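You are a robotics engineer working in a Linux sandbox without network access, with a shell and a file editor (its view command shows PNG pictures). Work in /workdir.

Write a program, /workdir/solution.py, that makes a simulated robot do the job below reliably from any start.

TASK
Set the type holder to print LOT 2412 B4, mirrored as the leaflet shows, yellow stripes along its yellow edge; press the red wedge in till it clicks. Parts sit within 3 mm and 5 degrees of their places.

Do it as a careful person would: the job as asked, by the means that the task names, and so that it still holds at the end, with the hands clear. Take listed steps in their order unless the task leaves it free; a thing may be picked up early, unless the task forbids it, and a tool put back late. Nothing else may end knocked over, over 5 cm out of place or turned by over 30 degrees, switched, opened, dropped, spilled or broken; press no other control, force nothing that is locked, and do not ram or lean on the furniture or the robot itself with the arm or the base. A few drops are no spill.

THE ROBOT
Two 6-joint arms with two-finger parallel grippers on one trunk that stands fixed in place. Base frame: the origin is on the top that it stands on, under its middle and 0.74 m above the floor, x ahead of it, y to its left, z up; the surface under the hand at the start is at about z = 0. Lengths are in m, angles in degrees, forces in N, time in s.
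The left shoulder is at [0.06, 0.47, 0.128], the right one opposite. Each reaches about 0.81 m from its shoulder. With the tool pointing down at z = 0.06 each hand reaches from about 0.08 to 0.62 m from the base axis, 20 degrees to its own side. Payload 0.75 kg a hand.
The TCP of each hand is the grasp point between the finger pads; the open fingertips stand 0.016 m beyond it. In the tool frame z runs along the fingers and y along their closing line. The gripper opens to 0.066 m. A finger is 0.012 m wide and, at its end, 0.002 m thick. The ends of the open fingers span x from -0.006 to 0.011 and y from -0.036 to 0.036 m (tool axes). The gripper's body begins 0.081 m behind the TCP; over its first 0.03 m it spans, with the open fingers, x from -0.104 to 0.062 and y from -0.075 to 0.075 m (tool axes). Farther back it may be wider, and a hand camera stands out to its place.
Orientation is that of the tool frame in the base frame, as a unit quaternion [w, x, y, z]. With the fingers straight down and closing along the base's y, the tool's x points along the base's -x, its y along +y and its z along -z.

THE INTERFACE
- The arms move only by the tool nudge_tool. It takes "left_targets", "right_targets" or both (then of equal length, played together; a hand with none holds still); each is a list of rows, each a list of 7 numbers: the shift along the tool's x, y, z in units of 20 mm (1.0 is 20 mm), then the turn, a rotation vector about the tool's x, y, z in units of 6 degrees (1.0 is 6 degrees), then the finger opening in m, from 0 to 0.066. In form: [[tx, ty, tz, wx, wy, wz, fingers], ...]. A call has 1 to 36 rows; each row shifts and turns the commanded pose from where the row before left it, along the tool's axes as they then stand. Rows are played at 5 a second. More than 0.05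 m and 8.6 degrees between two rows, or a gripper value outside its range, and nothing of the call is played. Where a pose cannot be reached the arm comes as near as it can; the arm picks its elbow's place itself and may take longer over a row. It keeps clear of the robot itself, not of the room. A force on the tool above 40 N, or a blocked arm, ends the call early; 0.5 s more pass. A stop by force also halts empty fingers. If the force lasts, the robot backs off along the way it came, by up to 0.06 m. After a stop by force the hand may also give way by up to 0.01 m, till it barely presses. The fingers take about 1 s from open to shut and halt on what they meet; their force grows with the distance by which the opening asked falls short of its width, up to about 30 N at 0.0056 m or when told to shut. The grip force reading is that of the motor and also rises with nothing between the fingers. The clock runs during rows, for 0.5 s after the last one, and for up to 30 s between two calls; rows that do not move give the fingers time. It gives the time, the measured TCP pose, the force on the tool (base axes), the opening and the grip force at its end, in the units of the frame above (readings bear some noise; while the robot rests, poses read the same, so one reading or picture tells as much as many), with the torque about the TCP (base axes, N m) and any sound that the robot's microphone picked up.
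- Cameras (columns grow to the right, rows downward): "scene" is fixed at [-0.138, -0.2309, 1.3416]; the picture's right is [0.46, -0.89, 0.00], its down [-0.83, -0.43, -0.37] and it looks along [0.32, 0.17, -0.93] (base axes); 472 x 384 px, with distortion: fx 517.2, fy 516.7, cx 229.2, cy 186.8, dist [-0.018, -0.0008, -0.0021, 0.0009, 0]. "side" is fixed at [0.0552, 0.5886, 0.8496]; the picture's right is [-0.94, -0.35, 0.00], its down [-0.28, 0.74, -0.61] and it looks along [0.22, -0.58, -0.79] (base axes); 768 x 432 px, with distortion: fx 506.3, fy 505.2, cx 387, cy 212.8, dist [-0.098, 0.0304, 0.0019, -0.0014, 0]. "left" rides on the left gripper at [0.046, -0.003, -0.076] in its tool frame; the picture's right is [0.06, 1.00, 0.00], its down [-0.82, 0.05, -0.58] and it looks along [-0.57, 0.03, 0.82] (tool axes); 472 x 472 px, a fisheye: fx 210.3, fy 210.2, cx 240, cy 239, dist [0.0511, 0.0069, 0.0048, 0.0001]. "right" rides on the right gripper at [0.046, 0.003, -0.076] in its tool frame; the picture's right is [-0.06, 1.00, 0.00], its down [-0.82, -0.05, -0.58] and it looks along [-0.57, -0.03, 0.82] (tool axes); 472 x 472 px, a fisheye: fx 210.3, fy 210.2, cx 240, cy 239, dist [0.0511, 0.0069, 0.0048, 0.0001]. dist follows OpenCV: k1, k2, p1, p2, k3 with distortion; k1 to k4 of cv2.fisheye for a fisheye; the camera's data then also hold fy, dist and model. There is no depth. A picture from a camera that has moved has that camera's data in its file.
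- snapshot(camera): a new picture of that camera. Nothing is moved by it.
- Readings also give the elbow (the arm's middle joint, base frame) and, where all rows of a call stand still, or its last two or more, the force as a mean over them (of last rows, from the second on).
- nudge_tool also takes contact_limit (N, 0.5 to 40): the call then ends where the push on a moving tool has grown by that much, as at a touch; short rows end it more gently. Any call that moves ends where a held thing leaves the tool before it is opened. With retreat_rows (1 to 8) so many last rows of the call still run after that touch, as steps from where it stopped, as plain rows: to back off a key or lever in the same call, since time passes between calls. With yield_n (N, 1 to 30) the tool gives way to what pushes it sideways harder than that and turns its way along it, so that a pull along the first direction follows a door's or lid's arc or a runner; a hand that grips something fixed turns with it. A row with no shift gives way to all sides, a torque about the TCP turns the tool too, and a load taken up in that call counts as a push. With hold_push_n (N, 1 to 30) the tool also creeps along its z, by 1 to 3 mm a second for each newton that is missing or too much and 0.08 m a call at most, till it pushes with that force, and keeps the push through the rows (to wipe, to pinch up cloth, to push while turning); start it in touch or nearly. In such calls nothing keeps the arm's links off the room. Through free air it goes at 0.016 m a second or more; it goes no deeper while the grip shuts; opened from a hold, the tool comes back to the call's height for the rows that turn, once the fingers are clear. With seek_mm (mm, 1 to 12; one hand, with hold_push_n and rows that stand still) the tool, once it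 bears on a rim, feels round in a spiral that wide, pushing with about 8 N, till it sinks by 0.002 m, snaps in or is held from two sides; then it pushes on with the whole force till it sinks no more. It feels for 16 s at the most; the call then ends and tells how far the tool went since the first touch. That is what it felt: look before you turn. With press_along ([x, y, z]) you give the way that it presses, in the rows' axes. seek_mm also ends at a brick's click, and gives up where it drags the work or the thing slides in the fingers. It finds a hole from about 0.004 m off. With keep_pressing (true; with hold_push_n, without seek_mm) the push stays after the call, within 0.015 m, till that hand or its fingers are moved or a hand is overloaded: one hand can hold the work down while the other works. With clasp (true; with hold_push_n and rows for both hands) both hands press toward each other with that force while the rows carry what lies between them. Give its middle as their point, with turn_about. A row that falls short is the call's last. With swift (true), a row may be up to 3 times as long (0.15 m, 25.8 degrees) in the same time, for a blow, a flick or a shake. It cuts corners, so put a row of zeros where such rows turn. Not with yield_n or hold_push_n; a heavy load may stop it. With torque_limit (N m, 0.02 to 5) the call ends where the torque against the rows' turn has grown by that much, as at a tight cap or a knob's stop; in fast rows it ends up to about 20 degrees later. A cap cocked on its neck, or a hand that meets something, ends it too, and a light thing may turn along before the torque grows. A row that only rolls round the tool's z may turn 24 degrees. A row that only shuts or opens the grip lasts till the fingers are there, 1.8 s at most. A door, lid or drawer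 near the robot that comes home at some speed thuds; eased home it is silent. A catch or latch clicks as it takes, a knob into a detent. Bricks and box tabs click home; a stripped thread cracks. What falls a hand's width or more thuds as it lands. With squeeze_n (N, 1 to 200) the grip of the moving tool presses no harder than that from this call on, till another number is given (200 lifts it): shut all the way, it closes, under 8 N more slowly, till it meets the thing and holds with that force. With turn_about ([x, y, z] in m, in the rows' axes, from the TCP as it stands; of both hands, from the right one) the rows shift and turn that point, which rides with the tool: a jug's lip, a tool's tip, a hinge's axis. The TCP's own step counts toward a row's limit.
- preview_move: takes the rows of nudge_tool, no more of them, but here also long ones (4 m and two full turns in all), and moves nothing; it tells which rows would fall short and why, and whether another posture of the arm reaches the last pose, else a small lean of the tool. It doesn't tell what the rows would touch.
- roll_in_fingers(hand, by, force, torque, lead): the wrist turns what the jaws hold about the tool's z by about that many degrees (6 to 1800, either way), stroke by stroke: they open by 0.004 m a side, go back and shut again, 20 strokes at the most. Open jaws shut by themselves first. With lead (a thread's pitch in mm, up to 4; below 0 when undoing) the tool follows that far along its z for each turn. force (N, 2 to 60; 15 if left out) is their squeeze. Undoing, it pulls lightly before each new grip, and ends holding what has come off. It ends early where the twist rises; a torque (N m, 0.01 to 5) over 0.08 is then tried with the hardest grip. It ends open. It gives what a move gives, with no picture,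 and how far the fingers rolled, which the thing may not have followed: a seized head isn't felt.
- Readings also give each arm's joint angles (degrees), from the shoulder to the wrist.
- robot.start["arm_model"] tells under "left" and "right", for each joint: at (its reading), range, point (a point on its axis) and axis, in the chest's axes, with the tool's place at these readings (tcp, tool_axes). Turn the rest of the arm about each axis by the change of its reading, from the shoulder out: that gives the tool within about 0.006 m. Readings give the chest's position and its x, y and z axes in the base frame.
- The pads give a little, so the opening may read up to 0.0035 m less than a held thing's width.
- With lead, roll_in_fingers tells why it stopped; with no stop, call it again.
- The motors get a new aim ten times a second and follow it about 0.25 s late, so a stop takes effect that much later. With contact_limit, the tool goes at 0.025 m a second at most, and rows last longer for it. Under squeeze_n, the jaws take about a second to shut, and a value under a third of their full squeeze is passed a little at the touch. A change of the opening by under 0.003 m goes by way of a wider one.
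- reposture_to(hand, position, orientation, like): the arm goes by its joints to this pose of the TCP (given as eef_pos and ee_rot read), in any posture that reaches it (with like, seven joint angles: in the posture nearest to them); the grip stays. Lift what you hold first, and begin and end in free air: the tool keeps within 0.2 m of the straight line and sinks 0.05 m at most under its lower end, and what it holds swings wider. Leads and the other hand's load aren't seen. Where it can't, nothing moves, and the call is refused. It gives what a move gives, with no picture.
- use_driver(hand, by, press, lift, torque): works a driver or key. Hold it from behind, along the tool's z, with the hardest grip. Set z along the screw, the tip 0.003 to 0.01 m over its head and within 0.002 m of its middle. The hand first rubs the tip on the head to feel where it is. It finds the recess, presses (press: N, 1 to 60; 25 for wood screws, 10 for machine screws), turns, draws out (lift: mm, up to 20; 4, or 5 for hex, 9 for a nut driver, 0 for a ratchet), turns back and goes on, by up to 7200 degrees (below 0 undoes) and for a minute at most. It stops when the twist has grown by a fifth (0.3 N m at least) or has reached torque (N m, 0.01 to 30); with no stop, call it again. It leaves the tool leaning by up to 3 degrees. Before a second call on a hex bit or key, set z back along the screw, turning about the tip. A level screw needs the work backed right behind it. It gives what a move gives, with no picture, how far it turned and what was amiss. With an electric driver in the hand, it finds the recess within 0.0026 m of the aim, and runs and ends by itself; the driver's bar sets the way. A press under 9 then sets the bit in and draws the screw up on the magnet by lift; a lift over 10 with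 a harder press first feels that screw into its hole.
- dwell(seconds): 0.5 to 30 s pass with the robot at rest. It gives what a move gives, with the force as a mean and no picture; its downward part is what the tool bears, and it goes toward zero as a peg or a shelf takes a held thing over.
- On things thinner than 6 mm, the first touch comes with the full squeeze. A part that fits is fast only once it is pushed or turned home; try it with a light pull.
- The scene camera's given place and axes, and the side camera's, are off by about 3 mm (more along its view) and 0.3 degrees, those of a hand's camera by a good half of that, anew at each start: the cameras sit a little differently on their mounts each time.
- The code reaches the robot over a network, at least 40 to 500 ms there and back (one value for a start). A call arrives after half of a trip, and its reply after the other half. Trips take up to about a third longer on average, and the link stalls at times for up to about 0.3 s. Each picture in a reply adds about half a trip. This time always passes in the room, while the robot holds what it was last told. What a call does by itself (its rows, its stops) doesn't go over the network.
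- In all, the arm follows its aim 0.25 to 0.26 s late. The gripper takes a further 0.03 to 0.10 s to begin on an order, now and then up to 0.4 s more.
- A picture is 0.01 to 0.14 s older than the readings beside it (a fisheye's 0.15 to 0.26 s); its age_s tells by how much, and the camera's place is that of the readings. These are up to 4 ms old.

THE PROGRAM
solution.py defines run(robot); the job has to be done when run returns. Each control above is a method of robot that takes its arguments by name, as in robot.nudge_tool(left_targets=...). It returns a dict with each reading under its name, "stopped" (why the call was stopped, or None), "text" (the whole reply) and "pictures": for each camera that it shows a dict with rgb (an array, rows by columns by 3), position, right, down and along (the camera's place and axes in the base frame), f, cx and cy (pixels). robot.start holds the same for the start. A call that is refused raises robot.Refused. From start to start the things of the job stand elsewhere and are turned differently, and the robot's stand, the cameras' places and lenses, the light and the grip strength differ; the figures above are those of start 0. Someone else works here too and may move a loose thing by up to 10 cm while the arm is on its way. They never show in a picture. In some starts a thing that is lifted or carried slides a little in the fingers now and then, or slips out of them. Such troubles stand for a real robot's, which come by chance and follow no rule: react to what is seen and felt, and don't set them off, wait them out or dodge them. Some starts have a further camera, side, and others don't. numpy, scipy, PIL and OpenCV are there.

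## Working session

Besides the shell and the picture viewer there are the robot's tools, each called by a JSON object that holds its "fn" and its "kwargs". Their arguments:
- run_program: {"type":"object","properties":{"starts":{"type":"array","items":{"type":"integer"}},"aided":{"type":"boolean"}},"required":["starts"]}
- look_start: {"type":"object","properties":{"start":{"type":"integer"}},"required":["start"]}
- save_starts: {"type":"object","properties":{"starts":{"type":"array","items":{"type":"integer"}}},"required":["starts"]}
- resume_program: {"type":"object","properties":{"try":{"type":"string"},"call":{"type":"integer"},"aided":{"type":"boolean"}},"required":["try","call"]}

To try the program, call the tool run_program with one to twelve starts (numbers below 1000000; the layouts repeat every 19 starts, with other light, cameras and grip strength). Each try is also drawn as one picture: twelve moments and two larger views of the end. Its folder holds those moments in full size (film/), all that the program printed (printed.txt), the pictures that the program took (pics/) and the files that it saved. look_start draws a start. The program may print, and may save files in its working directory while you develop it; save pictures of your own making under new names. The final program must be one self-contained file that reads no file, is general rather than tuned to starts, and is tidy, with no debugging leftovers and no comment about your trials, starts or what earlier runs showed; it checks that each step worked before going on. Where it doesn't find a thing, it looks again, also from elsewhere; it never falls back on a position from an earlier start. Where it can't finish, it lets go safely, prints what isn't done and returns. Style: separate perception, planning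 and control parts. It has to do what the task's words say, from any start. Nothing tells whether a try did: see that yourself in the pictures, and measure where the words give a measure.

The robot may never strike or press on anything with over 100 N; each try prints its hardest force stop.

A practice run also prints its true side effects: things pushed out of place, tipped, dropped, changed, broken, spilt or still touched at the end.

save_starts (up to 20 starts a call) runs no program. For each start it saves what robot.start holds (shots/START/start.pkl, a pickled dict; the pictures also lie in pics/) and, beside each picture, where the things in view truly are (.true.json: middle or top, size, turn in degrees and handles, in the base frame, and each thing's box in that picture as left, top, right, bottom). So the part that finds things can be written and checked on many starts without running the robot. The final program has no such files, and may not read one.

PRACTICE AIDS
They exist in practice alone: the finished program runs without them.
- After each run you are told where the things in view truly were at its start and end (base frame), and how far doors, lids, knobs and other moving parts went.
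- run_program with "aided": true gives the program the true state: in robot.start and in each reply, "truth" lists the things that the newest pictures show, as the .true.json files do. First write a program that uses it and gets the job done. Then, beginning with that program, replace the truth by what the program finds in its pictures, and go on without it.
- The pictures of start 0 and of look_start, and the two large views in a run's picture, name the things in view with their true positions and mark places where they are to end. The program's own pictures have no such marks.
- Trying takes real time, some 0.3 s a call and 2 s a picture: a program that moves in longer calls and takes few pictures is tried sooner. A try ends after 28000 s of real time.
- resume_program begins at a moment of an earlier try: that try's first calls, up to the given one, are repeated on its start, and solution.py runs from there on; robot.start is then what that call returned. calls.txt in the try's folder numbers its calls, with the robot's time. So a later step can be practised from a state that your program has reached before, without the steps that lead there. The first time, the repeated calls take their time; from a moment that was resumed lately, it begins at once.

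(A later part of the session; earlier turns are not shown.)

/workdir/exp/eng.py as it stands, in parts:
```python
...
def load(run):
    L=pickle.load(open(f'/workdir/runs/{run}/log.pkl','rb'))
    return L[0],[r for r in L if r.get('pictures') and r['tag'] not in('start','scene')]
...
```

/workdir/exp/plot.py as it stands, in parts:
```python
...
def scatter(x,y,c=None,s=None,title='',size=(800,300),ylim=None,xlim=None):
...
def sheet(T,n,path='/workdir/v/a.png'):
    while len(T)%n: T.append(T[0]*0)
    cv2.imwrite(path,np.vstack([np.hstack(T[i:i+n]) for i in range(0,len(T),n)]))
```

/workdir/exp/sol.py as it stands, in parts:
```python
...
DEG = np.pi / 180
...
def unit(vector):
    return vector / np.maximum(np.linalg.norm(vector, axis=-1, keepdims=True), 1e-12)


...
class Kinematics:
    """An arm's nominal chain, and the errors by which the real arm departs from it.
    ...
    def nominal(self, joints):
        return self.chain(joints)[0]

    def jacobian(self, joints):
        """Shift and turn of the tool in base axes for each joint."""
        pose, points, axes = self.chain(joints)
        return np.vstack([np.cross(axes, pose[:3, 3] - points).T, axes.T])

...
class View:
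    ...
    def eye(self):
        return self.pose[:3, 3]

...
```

View /workdir/v/a.png

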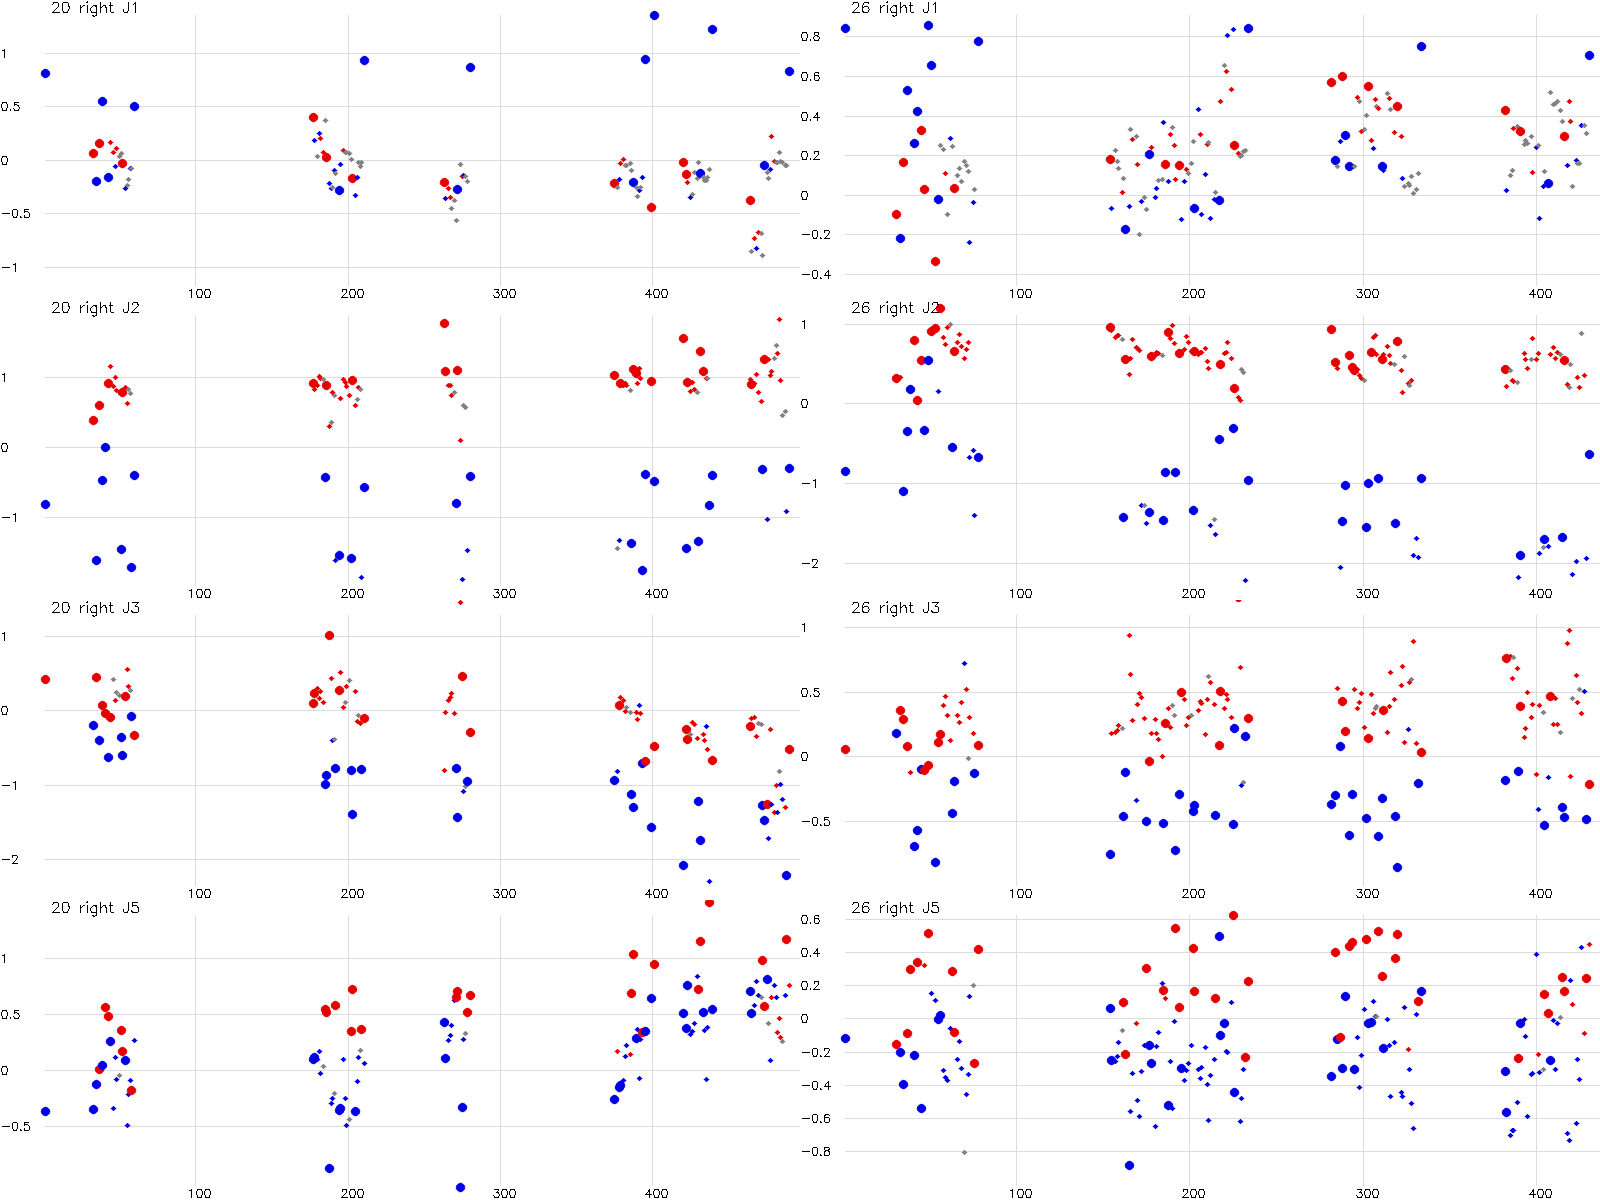

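```bash
cd /workdir/exp; cat > j3.py <<'E'
import pickle,numpy as np
from plot import *
D=pickle.load(open('/workdir/exp/joints.pkl','rb')); DEG=np.pi/180; T=[]
for j in (0,1,2,4):
    A=[];B=[]
    for run,h,ser in D:
        way=0
        for s in ser:
            p=s['path'][:,j]/DEG; dc=p[-1]-p[0]; dq=(s['q']-s['q0'])[j]/DEG; big=np.abs(s['path'][-1]-s['path'][0]).max()/DEG
            if abs(dc)>.03 and big<8 and way and np.linalg.norm(s['F'])<4.5:
                (A if np.sign(dc)==way else B).append((abs(dc),dq*np.sign(dc),'r' if dc>0 else 'b'))
            d=np.diff(p); d=d[np.abs(d)>.005]
            if len(d): way=np.sign(d[-1])
    for name,L in (('same',A),('rev',B)):
        x,y,c=zip(*L); T.append(scatter(x,np.array(x)-y,c,None,f'J{j+1} {name}: dcmd-dq vs dcmd',xlim=(0,4 if j else 1.5)))
sheet(T,2)
E
python3 j3.py
```

```text
(no output)
```

View /workdir/v/a.png

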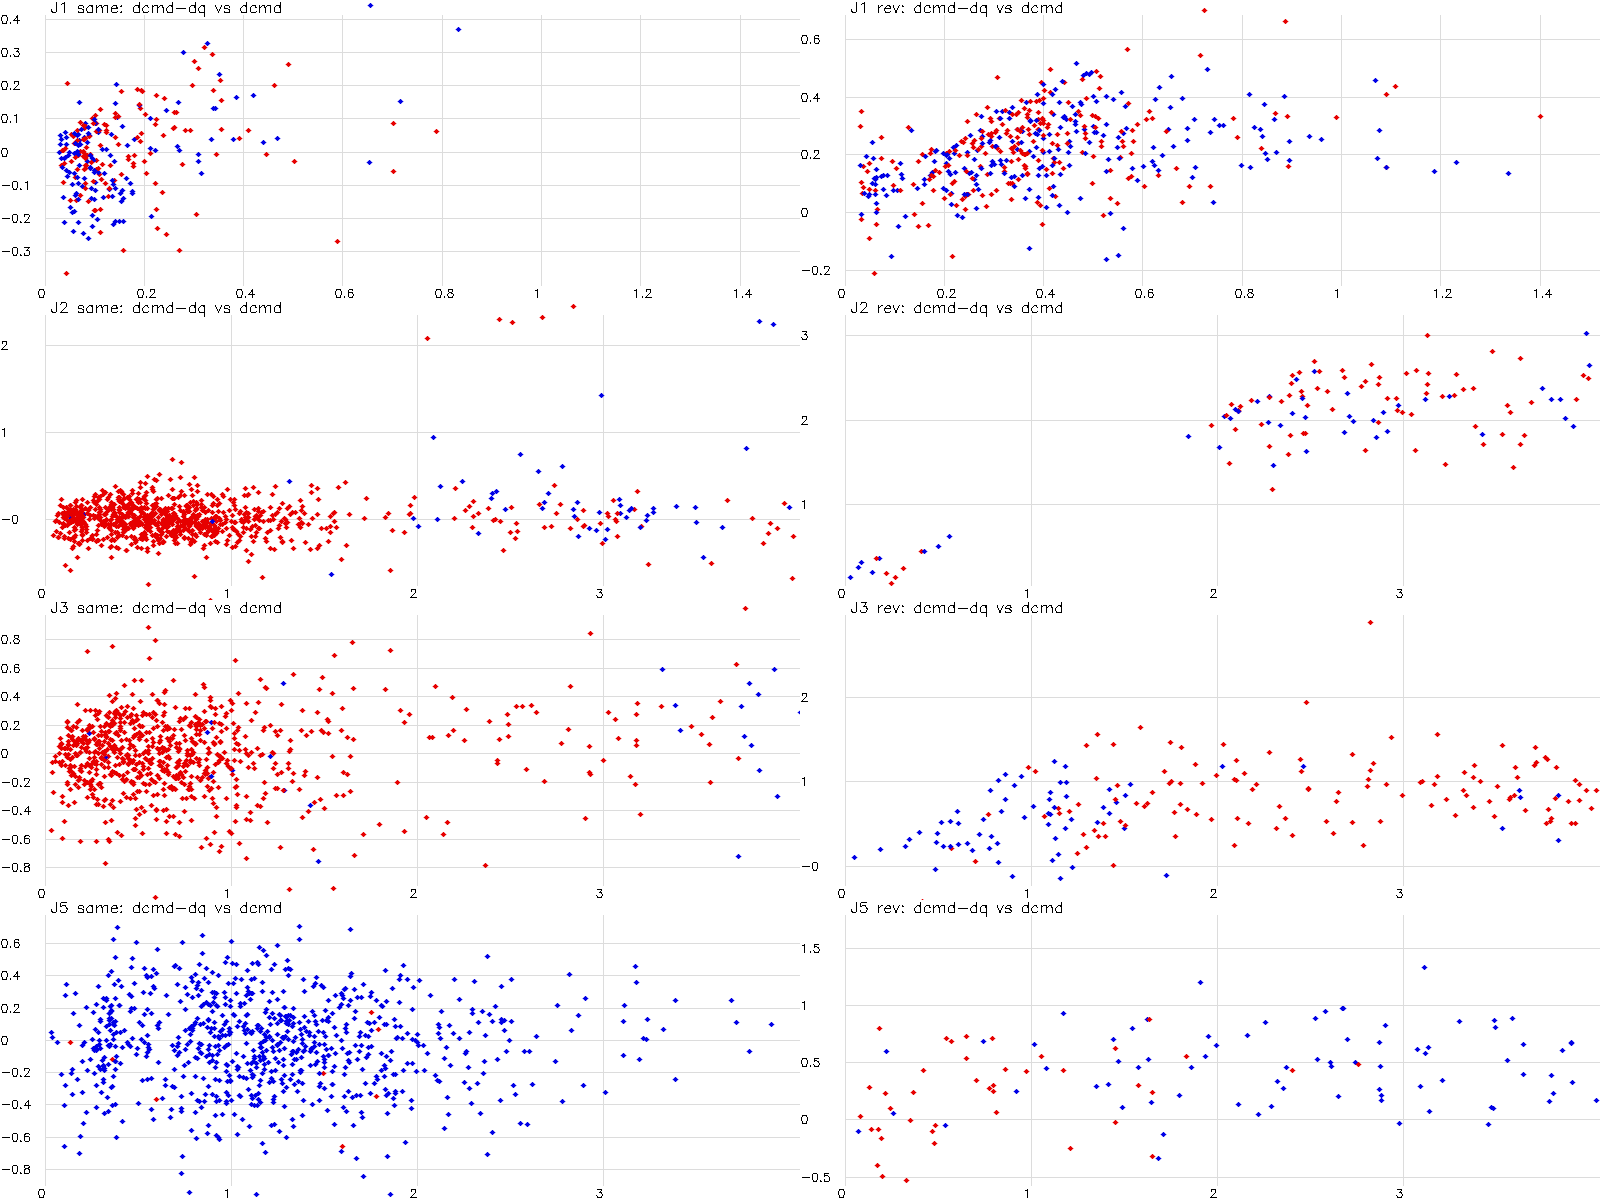

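```bash
cd /workdir/exp; cat > j4.py <<'E'
import pickle,numpy as np
from plot import *
np.set_printoptions(precision=2,suppress=True,linewidth=200)
D=pickle.load(open('/workdir/exp/joints.pkl','rb')); DEG=np.pi/180; T=[]
rows=[]
for run,h,ser in D:
    for a,b,c in zip(ser,ser[1:],ser[2:]):
        def ok(s):
            d=(s['path'][-1]-s['path'][0])/DEG
            return d[1]>.05 and d[2]>.05 and d[4]<-.05 and np.linalg.norm(s['F'])<4 and np.abs(d).max()<12
        if ok(a) and ok(b) and ok(c):
            f=lambda s:((s['path'][-1]-s['path'][0])-(s['q']-s['q0']))/DEG
            g=lambda s:(s['path'][-2]-s['path'][-3])/DEG
            rows.append((f(b),f(c),(c['path'][-1]-c['path'][0])/DEG,g(b),g(c),b['q'],c['q'],b['F'],c['F']))
b,c,d,vb,vc,qb,qc,Fb,Fc=map(np.array,zip(*rows)); print(len(b)); print('sd',c.std(0),'mean',c.mean(0))
print('autocorr',[round(np.corrcoef(b[:,j],c[:,j])[0,1],2) for j in range(6)])
print(np.corrcoef(c.T))
for j in (1,2,4):
    for name,A in (('prev',b[:,[j]]),('prevall',b),('speed',np.c_[b[:,[j]],vb[:,[1,2,4]],vc[:,[1,2,4]]]),('F',np.c_[b[:,[j]],Fb])):
        A=np.c_[A,np.ones(len(A))]; w=np.linalg.lstsq(A,c[:,j],rcond=None)[0]; print(j+1,name,(c[:,j]-A@w).std().round(3),w)
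    best=[]
    for k in np.arange(2,2000,.5):
        A=np.c_[np.sin(k*qc[:,j])-np.sin(k*qb[:,j]),np.cos(k*qc[:,j])-np.cos(k*qb[:,j]),np.ones(len(c))]; w=np.linalg.lstsq(A,c[:,j],rcond=None)[0]; best.append(((c[:,j]-A@w).std().round(3),k))
    print(sorted(best)[:4])
T=[scatter(c[:,2],c[:,4],title='J3 vs J5'),scatter(c[:,1],c[:,2],title='J2 vs J3'),scatter(b[:,2],c[:,2],title='J3 prev vs now'),scatter(b[:,1],c[:,1],title='J2 prev vs now')]
sheet(T,2)
E
python3 j4.py
```

```text
370
sd [0.14 0.16 0.22 0.25 0.25 0.32] mean [ 0.01  0.01 -0.02  0.    0.01  0.  ]
autocorr [np.float64(-0.04), np.float64(-0.22), np.float64(-0.18), np.float64(-0.19), np.float64(-0.27), np.float64(-0.14)]
[[ 1.    0.07 -0.16 -0.4   0.14  0.34]
 [ 0.07  1.   -0.7  -0.06  0.53  0.11]
 [-0.16 -0.7   1.    0.12 -0.84 -0.15]
 [-0.4  -0.06  0.12  1.   -0.12 -0.67]
 [ 0.14  0.53 -0.84 -0.12  1.    0.14]
 [ 0.34  0.11 -0.15 -0.67  0.14  1.  ]]
2 prev 0.151 [-0.22  0.01]
2 prevall 0.151 [-0.01 -0.27 -0.04 -0.02  0.03 -0.01  0.01]
2 speed 0.147 [-0.3  -0.22 -0.05 -0.17 -0.02 -0.24 -0.06  0.02]
2 F 0.15 [-0.22 -0.03  0.01  0.02 -0.01]
[(np.float64(0.129), np.float64(2.0)), (np.float64(0.137), np.float64(2.5)), (np.float64(0.143), np.float64(3.0)), (np.float64(0.148), np.float64(3.5))]
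3 prev 0.217 [-0.19 -0.02]
3 prevall 0.213 [ 0.06 -0.26 -0.43  0.1  -0.12  0.01 -0.02]
3 speed 0.207 [-0.34  0.21 -0.18  0.11 -0.12  0.15 -0.19 -0.06]
3 F 0.216 [-0.19 -0.01  0.   -0.03  0.03]
[(np.float64(0.193), np.float64(2.0)), (np.float64(0.207), np.float64(2.5)), (np.float64(0.212), np.float64(3.0)), (np.float64(0.214), np.float64(3.5))]
5 prev 0.242 [-0.29  0.01]
5 prevall 0.239 [-0.13  0.27  0.14 -0.11 -0.28 -0.01  0.01]
5 speed 0.233 [-0.49 -0.25  0.06 -0.2   0.25 -0.01  0.35  0.06]
5 F 0.242 [-0.3  -0.01 -0.    0.02 -0.02]
[(np.float64(0.219), np.float64(2.0)), (np.float64(0.225), np.float64(2.5)), (np.float64(0.231), np.float64(3.0)), (np.float64(0.236), np.float64(3.5))]
```

```bash
cd /workdir/exp; cat > j5.py <<'E'
import pickle,numpy as np,sys
from plot import *
import harness as H
S=H.S
np.set_printoptions(precision=2,suppress=True,linewidth=200,formatter={'float':'{:.2f}'.format})
D=pickle.load(open('/workdir/exp/joints.pkl','rb')); DEG=np.pi/180; T=[]
st=pickle.load(open('/workdir/shots/0/start.pkl','rb')); M={h:S.Kinematics(st,h) for h in ('left','right')}
rows=[]; U=np.repeat([1e-3,DEG],3)
for run,h,ser in D:
    m=M[h]
    for b,c in zip(ser,ser[1:]):
        def ok(s):
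            d=(s['path'][-1]-s['path'][0])/DEG
            return d[1]>.05 and d[2]>.05 and d[4]<-.05 and np.linalg.norm(s['F'])<4 and np.abs(d).max()<12
        if ok(b) and ok(c):
            J=m.jacobian(c['q']); r=unit=S.unit(m.nominal(c['q'])[:3,3]*(1,1,0)-m.shoulder*(1,1,0)); Rr=np.array([r,np.cross(S.Z,r),S.Z]); K=np.kron(np.eye(2),Rr)@J
            dc=c['path'][-1]-c['path'][0]; dq=c['q']-c['q0']
            rows.append((K@(dc-dq)/U,K@dc/U,len(c['path'])-1,dc/DEG,(dc-dq)/DEG,np.linalg.norm((m.nominal(c['q'])[:3,3]-m.shoulder)[:2]),int(run)))
e,d,n,dj,ej,rad,run=map(np.array,zip(*rows)); print(len(e),'sd',e.std(0),'mean',e.mean(0)); print(np.corrcoef(e.T))
for k in range(6):
    A=np.c_[d,n,np.ones(len(n))]; w=np.linalg.lstsq(A,e[:,k],rcond=None)[0]; print(k,(e[:,k]-A@w).std().round(2),w)
for j in range(6):
    A=np.c_[dj,np.ones(len(n))]; w=np.linalg.lstsq(A,ej[:,j],rcond=None)[0]; print('J',j+1,ej[:,j].std().round(2),(ej[:,j]-A@w).std().round(2),w)
for r in set(run): print(r,e[run==r].std(0))
sheet([scatter(d[:,2],e[:,0],title='radial vs dz'),scatter(d[:,2],e[:,2],title='z vs dz'),scatter(d[:,0],e[:,0],title='radial vs dr'),scatter(d[:,1],e[:,1],title='tang vs dt'),scatter(rad,ej[:,2],title='J3 vs radius'),scatter(rad,e[:,0],title='radial vs radius')],2)
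E
python3 j5.py
```

```text
618 sd [0.59 1.13 0.93 0.20 0.20 0.26] mean [0.03 -0.03 0.08 -0.00 -0.00 -0.00]
[[1.00 -0.04 0.38 -0.07 -0.32 -0.01]
 [-0.04 1.00 0.05 0.19 -0.02 0.42]
 [0.38 0.05 1.00 -0.04 -0.36 -0.00]
 [-0.07 0.19 -0.04 1.00 0.02 -0.01]
 [-0.32 -0.02 -0.36 0.02 1.00 -0.05]
 [-0.01 0.42 -0.00 -0.01 -0.05 1.00]]
0 0.58 [-0.09 0.00 0.01 -0.05 0.29 -0.04 0.04 -0.04]
1 0.64 [0.02 0.58 -0.00 -1.11 0.12 0.05 -0.03 0.07]
2 0.92 [-0.12 0.04 -0.03 -0.17 0.16 -0.12 0.01 -0.20]
3 0.18 [0.00 0.02 -0.00 0.22 0.02 -0.01 -0.02 0.05]
4 0.19 [-0.02 -0.00 0.00 0.03 -0.11 -0.01 0.02 -0.06]
5 0.21 [0.01 0.04 -0.00 -0.17 0.03 0.20 -0.02 0.07]
J 1 0.16 0.11 [0.45 0.00 0.05 -0.03 0.02 -0.02 -0.00]
J 2 0.16 0.16 [0.02 -0.03 0.03 -0.02 0.01 -0.01 0.01]
J 3 0.24 0.24 [-0.01 -0.03 -0.21 0.04 -0.10 0.01 0.00]
J 4 0.25 0.23 [0.11 0.05 -0.03 0.23 0.03 0.05 0.01]
J 5 0.27 0.26 [0.02 -0.05 0.14 -0.04 0.02 -0.02 -0.02]
J 6 0.31 0.3 [-0.06 -0.05 0.02 0.02 -0.03 0.14 -0.01]
32 [0.50 1.22 0.64 0.22 0.20 0.27]
33 [0.53 1.09 0.96 0.18 0.18 0.24]
36 [0.60 1.04 0.87 0.22 0.18 0.24]
37 [0.54 1.30 0.87 0.22 0.18 0.25]
20 [0.62 0.99 0.92 0.19 0.20 0.26]
21 [0.71 1.05 1.16 0.18 0.20 0.24]
26 [0.53 1.18 1.05 0.20 0.18 0.27]
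27 [0.66 1.23 0.87 0.16 0.22 0.25]
```

View /workdir/v/a.png

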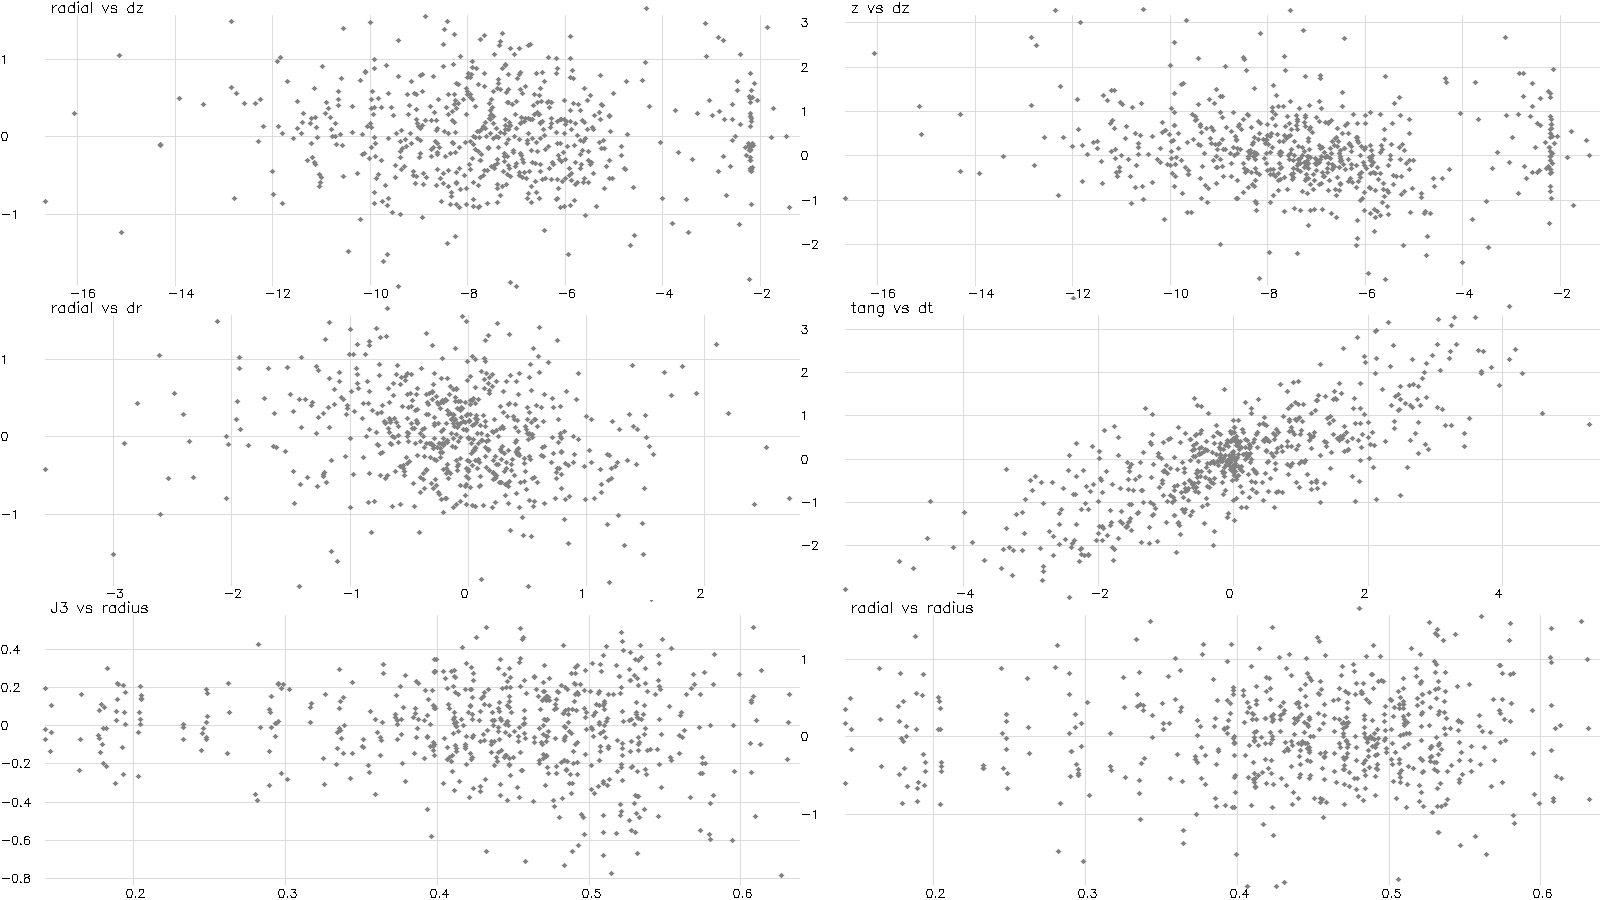

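```bash
cd /workdir/exp; cat > j6.py <<'E'
import pickle,numpy as np
np.set_printoptions(precision=2,suppress=True,linewidth=200)
D=pickle.load(open('/workdir/exp/joints.pkl','rb')); DEG=np.pi/180; ALL={j:[] for j in range(6)}
for run,h,ser in D:
    out=[]
    for j in range(6):
        B=[]; way=0
        for s in ser:
            p=s['path'][:,j]/DEG; dc=p[-1]-p[0]; dq=(s['q']-s['q0'])[j]/DEG; big=np.abs(s['path'][-1]-s['path'][0]).max()/DEG
            if abs(dc)>.03 and big<14 and way and np.linalg.norm(s['F'])<4.5 and np.sign(dc)!=way and abs(dc)>[.3,1.8,.8,.5,.5,.3][j]: B.append((dc-dq)*np.sign(dc)/2); ALL[j].append((B[-1],s['q'][1]/DEG,abs(dc)))
            d=np.diff(p); d=d[np.abs(d)>.005]
            if len(d): way=np.sign(d[-1])
        out.append(f'{np.median(B):.2f}±{np.std(B):.2f}({len(B):2d})' if B else '-')
    print(run,h[0],*out)
for j in range(6):
    a=np.array(ALL[j]); A=np.c_[a[:,1]-35,np.ones(len(a))]; w=np.linalg.lstsq(A,a[:,0],rcond=None)[0]; print(j+1,np.median(a[:,0]).round(2),a[:,0].std().round(2),w*[10,1],(a[:,0]-A@w).std().round(2))
E
python3 j6.py
```

```text
20 l 0.13±0.08(39) 0.93±0.17(24) 0.48±0.19(45) 0.09±0.11(28) 0.25±0.17(39) 0.10±0.14(43)
20 r 0.08±0.06(15) 1.12±0.22(17) 0.54±0.30(21) 0.11±0.11(18) 0.22±0.24(21) 0.13±0.18(25)
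21 l 0.17±0.09(12) 1.04±0.25(11) 0.22±0.32(10) 0.10±0.14( 4) 0.21±0.19( 9) 0.11±0.21(11)
21 r 0.11±0.09(35) 0.97±0.20(42) 0.44±0.33(35) 0.08±0.11(26) 0.22±0.26(38) 0.17±0.15(50)
26 l 0.13±0.08(17) 1.07±0.24(24) 0.44±0.13(14) 0.10±0.08(15) 0.24±0.14(10) 0.15±0.13(24)
26 r 0.14±0.06(21) 1.04±0.24(17) 0.37±0.15(32) 0.13±0.15(21) 0.18±0.15(30) 0.14±0.20(28)
27 l 0.15±0.10( 9) 1.09±0.19( 8) 0.49±0.20(10) 0.07±0.12( 8) 0.31±0.26( 7) 0.17±0.13(10)
27 r 0.13±0.07(41) 1.02±0.12(28) 0.43±0.15(45) 0.06±0.08(22) 0.23±0.13(39) 0.11±0.10(39)
32 l 0.14±0.06(23) 0.92±0.18(14) 0.35±0.14(25) 0.11±0.11(14) 0.14±0.12(21) 0.14±0.14(21)
32 r 0.14±0.06(28) 1.04±0.17(20) 0.40±0.13(24) 0.13±0.11(17) 0.12±0.14(22) 0.21±0.14(41)
33 l 0.11±0.05(15) 1.04±0.18(25) 0.44±0.21(15) 0.08±0.09(10) 0.22±0.19(13) 0.14±0.13(29)
33 r 0.11±0.04(15) 1.11±0.20(26) 0.40±0.14(31) 0.13±0.10(23) 0.17±0.10(24) 0.12±0.14(35)
36 l 0.12±0.09(16) 0.91±0.18(20) 0.40±0.23(18) 0.08±0.13(16) 0.29±0.16(11) 0.15±0.16(28)
36 r 0.14±0.08(25) 0.96±0.22(14) 0.40±0.17(30) 0.16±0.12(27) 0.13±0.14(23) 0.19±0.15(39)
37 l 0.14±0.11(20) 1.27±0.94(29) 0.41±0.13(18) 0.10±0.26(16) 0.19±1.26(16) 0.14±0.21(34)
37 r 0.11±0.06( 8) 1.02±0.16( 8) 0.38±0.12( 9) 0.15±0.10(10) 0.21±0.15( 9) 0.08±0.21( 8)
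1 0.13 0.08 [0.   0.13] 0.08
2 1.04 0.37 [0.05 1.11] 0.36
3 0.41 0.21 [0.01 0.43] 0.21
4 0.11 0.13 [-0.   0.1] 0.13
5 0.2 0.34 [-0.03  0.2 ] 0.34
6 0.14 0.16 [0.   0.14] 0.16
```

```bash
cd /workdir; awk '/look#63/,/look#69/' runs/014_start27/trace.txt | cut -c1-230 | grep -v "row"; python3 exp/sm.py 014
```

```text
[213 430s] look#63 as_pla l [520 208 45] d=1.1/0.25 1
[214 431s]    glide pick z=38.0 err(tool) [-1.3 0.8 1.3 -0.3 -0.5 -0.2] F [-1.2 -0.4 1.9] w 30.0
[215 433s]    glide pick z=30.0 err(tool) [1.9 0.7 -1.3 0.1 0.5 0.1] F [-0.2 -0.9 1.7] w 30.0
[216 434s]    glide pick z=24.0 err(tool) [-0.9 -0.2 0.1 0.1 -0.3 0.4] F [-1.1 1.7 1.4] w 30.0
[217 434s] look#64 as_pla l [522 209 24] d=1.1/0.25 1
[218 436s]    fingers 0 -> 14.8
[218 436s] forget 1 [527.2 201.5 -1.8 39.0]
[219 438s]    glide rise z=85.0 err(tool) [-0.9 -1.8 1.7 0.4 -0.1 -0.1] F [-1.0 0.5 -1.3] w 14.8
[221 443s] look#65 look_a l [221 -70 85] d=0.5/0.18 4,wedge,2 H[300.3 -84.8 -0.0 -88.9] load seat[-1.6 0.1 26.7] p24 inH[-7.1 -78.8 59.3 88.3] err[0.1 1.0 4.3] tilt 1/3 SLIDE
[222 447s]    glide put_down z=40.1 err(tool) [-2.4 -0.9 0.8 0.5 0.0 -0.2] F [1.0 -0.5 1.4] w 14.8
[223 448s]    glide put_down z=30.1 err(tool) [0.3 -1.0 0.1 -0.0 0.4 -0.3] F [-1.4 1.9 0.0] w 14.8
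[224 450s]    glide put_down z=23.9 err(tool) [3.1 -1.0 -4.4 0.4 0.5 0.4] F [0.5 -0.1 8.2] w 14.8
[225 451s]    fingers 25 -> 24.8
[226 453s]    glide rise z=85.0 err(tool) [-2.8 1.4 3.6 -0.2 -0.8 0.2] F [0.3 0.1 -1.8] w 24.8
[227 453s] look#66 put_do l [219 -69 81] d=0.5/0.17 4,wedge,2,1 H[300.3 -84.7 -0.0 -88.9]
[227 453s] == advance 6 [-0.5 0.0 0.0 -0.3 -0.3 -1.2] real 706s cpu 79s
[227 453s] pick 1 [221.5 -81.2 0.9 0.2] right lean 0 open 42 cost 0.0 -> slot
[230 468s]    glide approach z=51.4 err(tool) [-0.3 -0.3 0.6 0.2 0.0 -0.3] F [-0.7 0.7 1.4] w 41.8
[231 468s] look#67 as_pla r [218 -81 51] d=0.4/0.15 space,wedge,2,1 H[300.3 -83.7 -0.0 -88.9]
[232 470s]    glide pick z=41.4 err(tool) [-0.0 -0.1 0.7 -0.1 -0.1 0.3] F [-0.4 0.9 0.8] w 41.8
[233 472s]    glide pick z=33.4 err(tool) [1.0 -0.3 -0.8 0.0 0.0 0.3] F [0.4 0.1 2.5] w 41.8
[234 473s]    glide pick z=27.4 err(tool) [1.3 -0.1 -0.0 0.3 0.1 0.1] F [0.7 1.3 0.8] w 41.8
[235 473s] look#68 as_pla r [220 -81 27] d=0.4/0.14 space,2,1 H[300.3 -84.1 -0.0 -88.9]
[236 476s]    fingers 0 -> 26.6
[236 476s] forget 1 [222.0 -81.2 0.6 -0.1]
[237 478s]    glide rise z=85.0 err(tool) [-0.6 1.8 1.1 -0.1 -0.1 -0.2] F [0.1 0.7 -2.9] w 26.6
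[239 484s] look#69 view r [346 -84 189] d=0.4/0.14 8,space,wedge,3,2 H[300.3 -84.5 -0.0 -88.9] load seat[2.6 0.1 26.2] p0 inH[0.5 43.0 163.1 -91.1] err[-0.6 2.0 0.1] tilt 0/0
014_start20 survey 20[] (0) 42:LR0>put (4) 59:LL0 (6) 83:OL0 (6) 106:TL0 (6) 129:spaceL0 (6) 152:2L0 (6) 175:4R0>put (4) 193:4R12>put (4) 210:4L0 Hmiss#63 Hmiss#64 (7) 236:1L0 Hmiss#70 Hmiss#71 (7) 261:2R24>put (4) 279:2L0 (6) 303:spaceL0 (6) 326:BL0 (7) 352:None:sideL0>put Hmiss#102 Hmiss#103 Hmiss#106 (7) 376:None:sideR34>put Hmiss#107 Hmiss#108 Hmiss#109 Hmiss#110 Hmiss#112 (6) 400:None:downL34>put Hmiss#113 Hmiss#114 Hmiss#115 Hmiss#116 (5) 421:None:sideR34>put (4) 438:4L12 (6) 462:wedgeR12 snap <491 Done: the row is set and the wedge has clicked.> <491 end real 1436s cpu 147s pics 133> Fmax 14 [[-0.1, 1.0, 2.1], [-0.6, 0.1, 1.0], [-1.4, 0.1, 2.2]] 

014_start21 survey 23[] (0) 48:LR0 Hmiss#25 (7) 73:OL0>put (5) 94:OR0 Hmiss#36 Hmiss#37 (7) 120:TR12 (6) 143:spaceL0>put (4) 161:spaceR0 Hmiss#53 Hmiss#54 Hmiss#55 Hmiss#56 (9) 193:2R0 (6) 216:4R0 (6) 239:1R12>put (4) 256:1R0 (6) 279:2R12 (6) 302:spaceR12 <315 Trying again: the fingers do not get round the piece> (4) 316:spaceR24 (6) 339:BL24 (6) 363:4R0 (6) 387:wedgeR0 snap <413 Done: the row is set and the wedge has clicked.> <413 end real 1252s cpu 126s pics 117> Fmax 12 [[-0.4, 0.7, 1.4], [-0.5, 0.2, 0.7], [-1.9, -0.6, 1.4]] 

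014_start26 survey 26['2'] (0) 54:LR0 (6) 77:OL12 (10) 115:TL12 (10) 152:spaceR0 (6) 176:2R34>put (4) 193:2R0 (6) 216:4R12>put (4) 233:4L0 (6) 257:1L0 (7) 283:None:sideR34>put (4) 293:None:sideR34>put (4) 310:2R0 (6) 333:spaceL0 (6) 357:BL0 (6) 380:4R24 (7) 406:wedgeR12 snap <432 Done: the row is set and the wedge has clicked.> <432 end real 1235s cpu 134s pics 124> Fmax 12 [[-0.4, 0.4, 1.2], [0.7, 1.2, 1.7], [-0.7, 0.1, 0.8]] 

014_start27 Hmiss#12 Hmiss#13 Hmiss#14 survey 19[] (0) 40:LR0 (6) 63:OL0>put (4) 81:OR0 (6) 105:TR24 (6) 128:spaceR0 (9) 163:2R0 (6) 186:4R0 (6) 209:1L24>put SLIDE#65[0.1 1.0 4.3]1/3 (4) 227:1R0 (7) 253:2R0 (8) 282:spaceR0 (6) 305:BL0 (6) 329:4R0 (7) 356:wedgeR0 snap <383 Done: the row is set and the wedge has clicked.> <383 end real 1131s cpu 118s pics 106> Fmax 14 [[-0.5, 0.5, 1.0], [0.5, 1.0, 1.6], [-0.8, 0.0, 2.2]] 

014_start32 survey 29['L'] (1) 63:None:sideR34>put (6) 79:None:sideR34>put (1) 83:None:sideR12>put (5) 103:None:sideL34>put (4) 121:LL0 (6) 145:OL0 (6) 168:TL0 (6) 191:spaceL0 (6) 214:2R0 (6) 238:4R0 (6) 261:1L0 (7) 287:2R0 (6) 311:spaceR0 (6) 334:BL0 (6) 359:4R0 (6) 383:wedgeR0 snap <410 Done: the row is set and the wedge has clicked.> <410 end real 1163s cpu 130s pics 119> Fmax 14 [[-0.8, 0.0, 0.6], [-0.9, 0.1, 1.1], [-0.8, -0.1, 0.7]] 

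014_start33 survey 27['O'] (0) 56:LR0 Hmiss#34 (7) 82:None:sideL0>put Hmiss#35 Hmiss#36 (5) 102:None:sideR34>put (4) 120:OR0 (6) 143:TL0 (6) 168:spaceL0 (6) 191:2R0 (6) 215:4R0 (6) 238:1L12 (9) 274:2R12 Hmiss#84 (7) 300:spaceL0 (6) 324:BL0 (10) 361:4R12 (6) 385:wedgeR24 snap <407 TEXT None ['heard: pop']> <451 Done: the row is set and the wedge has clicked.> <451 end real 1395s cpu 148s pics 128> Fmax 9 [[-0.2, 0.4, 1.3], [-0.2, 0.9, 1.4], [-1.0, -0.1, 1.3]] 

014_start36 survey 22[] (0) 47:LR12 Hmiss#23 Hmiss#24 (7) 72:OL0 (6) 96:TL0 (12) 144:spaceL0 (6) 167:2R0 (6) 191:4R0 (6) 214:1L12 (6) 238:2R12>put (4) 256:2R0 (6) 279:spaceR12>put Hmiss#84 Hmiss#85 (5) 299:spaceR0 (6) 323:BL0 (6) 347:4L12 (6) 371:wedgeR12 snap <399 Done: the row is set and the wedge has clicked.> <399 end real 1196s cpu 132s pics 110> Fmax 12 [[-0.7, 0.0, 0.7], [-0.4, 0.1, 0.7], [-1.2, -0.6, 0.2]] 

014_start37 survey 21[] (0) 44:LR24 <47 Trying again: no way to move 'L'> Hmiss#23 Hmiss#24 (6) 58:LL34>put (4) 76:LR0 (6) 100:OL0 (6) 124:TL0 (9) 159:spaceL0 (10) 196:2L0 (9) 231:4R0 (6) 255:1L0 (6) 279:2R12 (6) 303:spaceL0 (6) 327:BL24 <329 Trying again: the left arm did not get there (None)> (0) 329:BL34>put <331 Trying again: the left arm did not get there (None)> (0) 331:BL24 <333 Trying again: the left arm did not get there (None)> (0) 333:BL44>put <335 Trying again: the left arm did not get there (None)> <335 STOP maxset> <335 end real 1061s cpu 107s pics 95> Fmax 10 [[-1.0, -0.4, 0.2], [0.3, 0.8, 1.4], [-1.0, -0.3, 0.4]] 
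```

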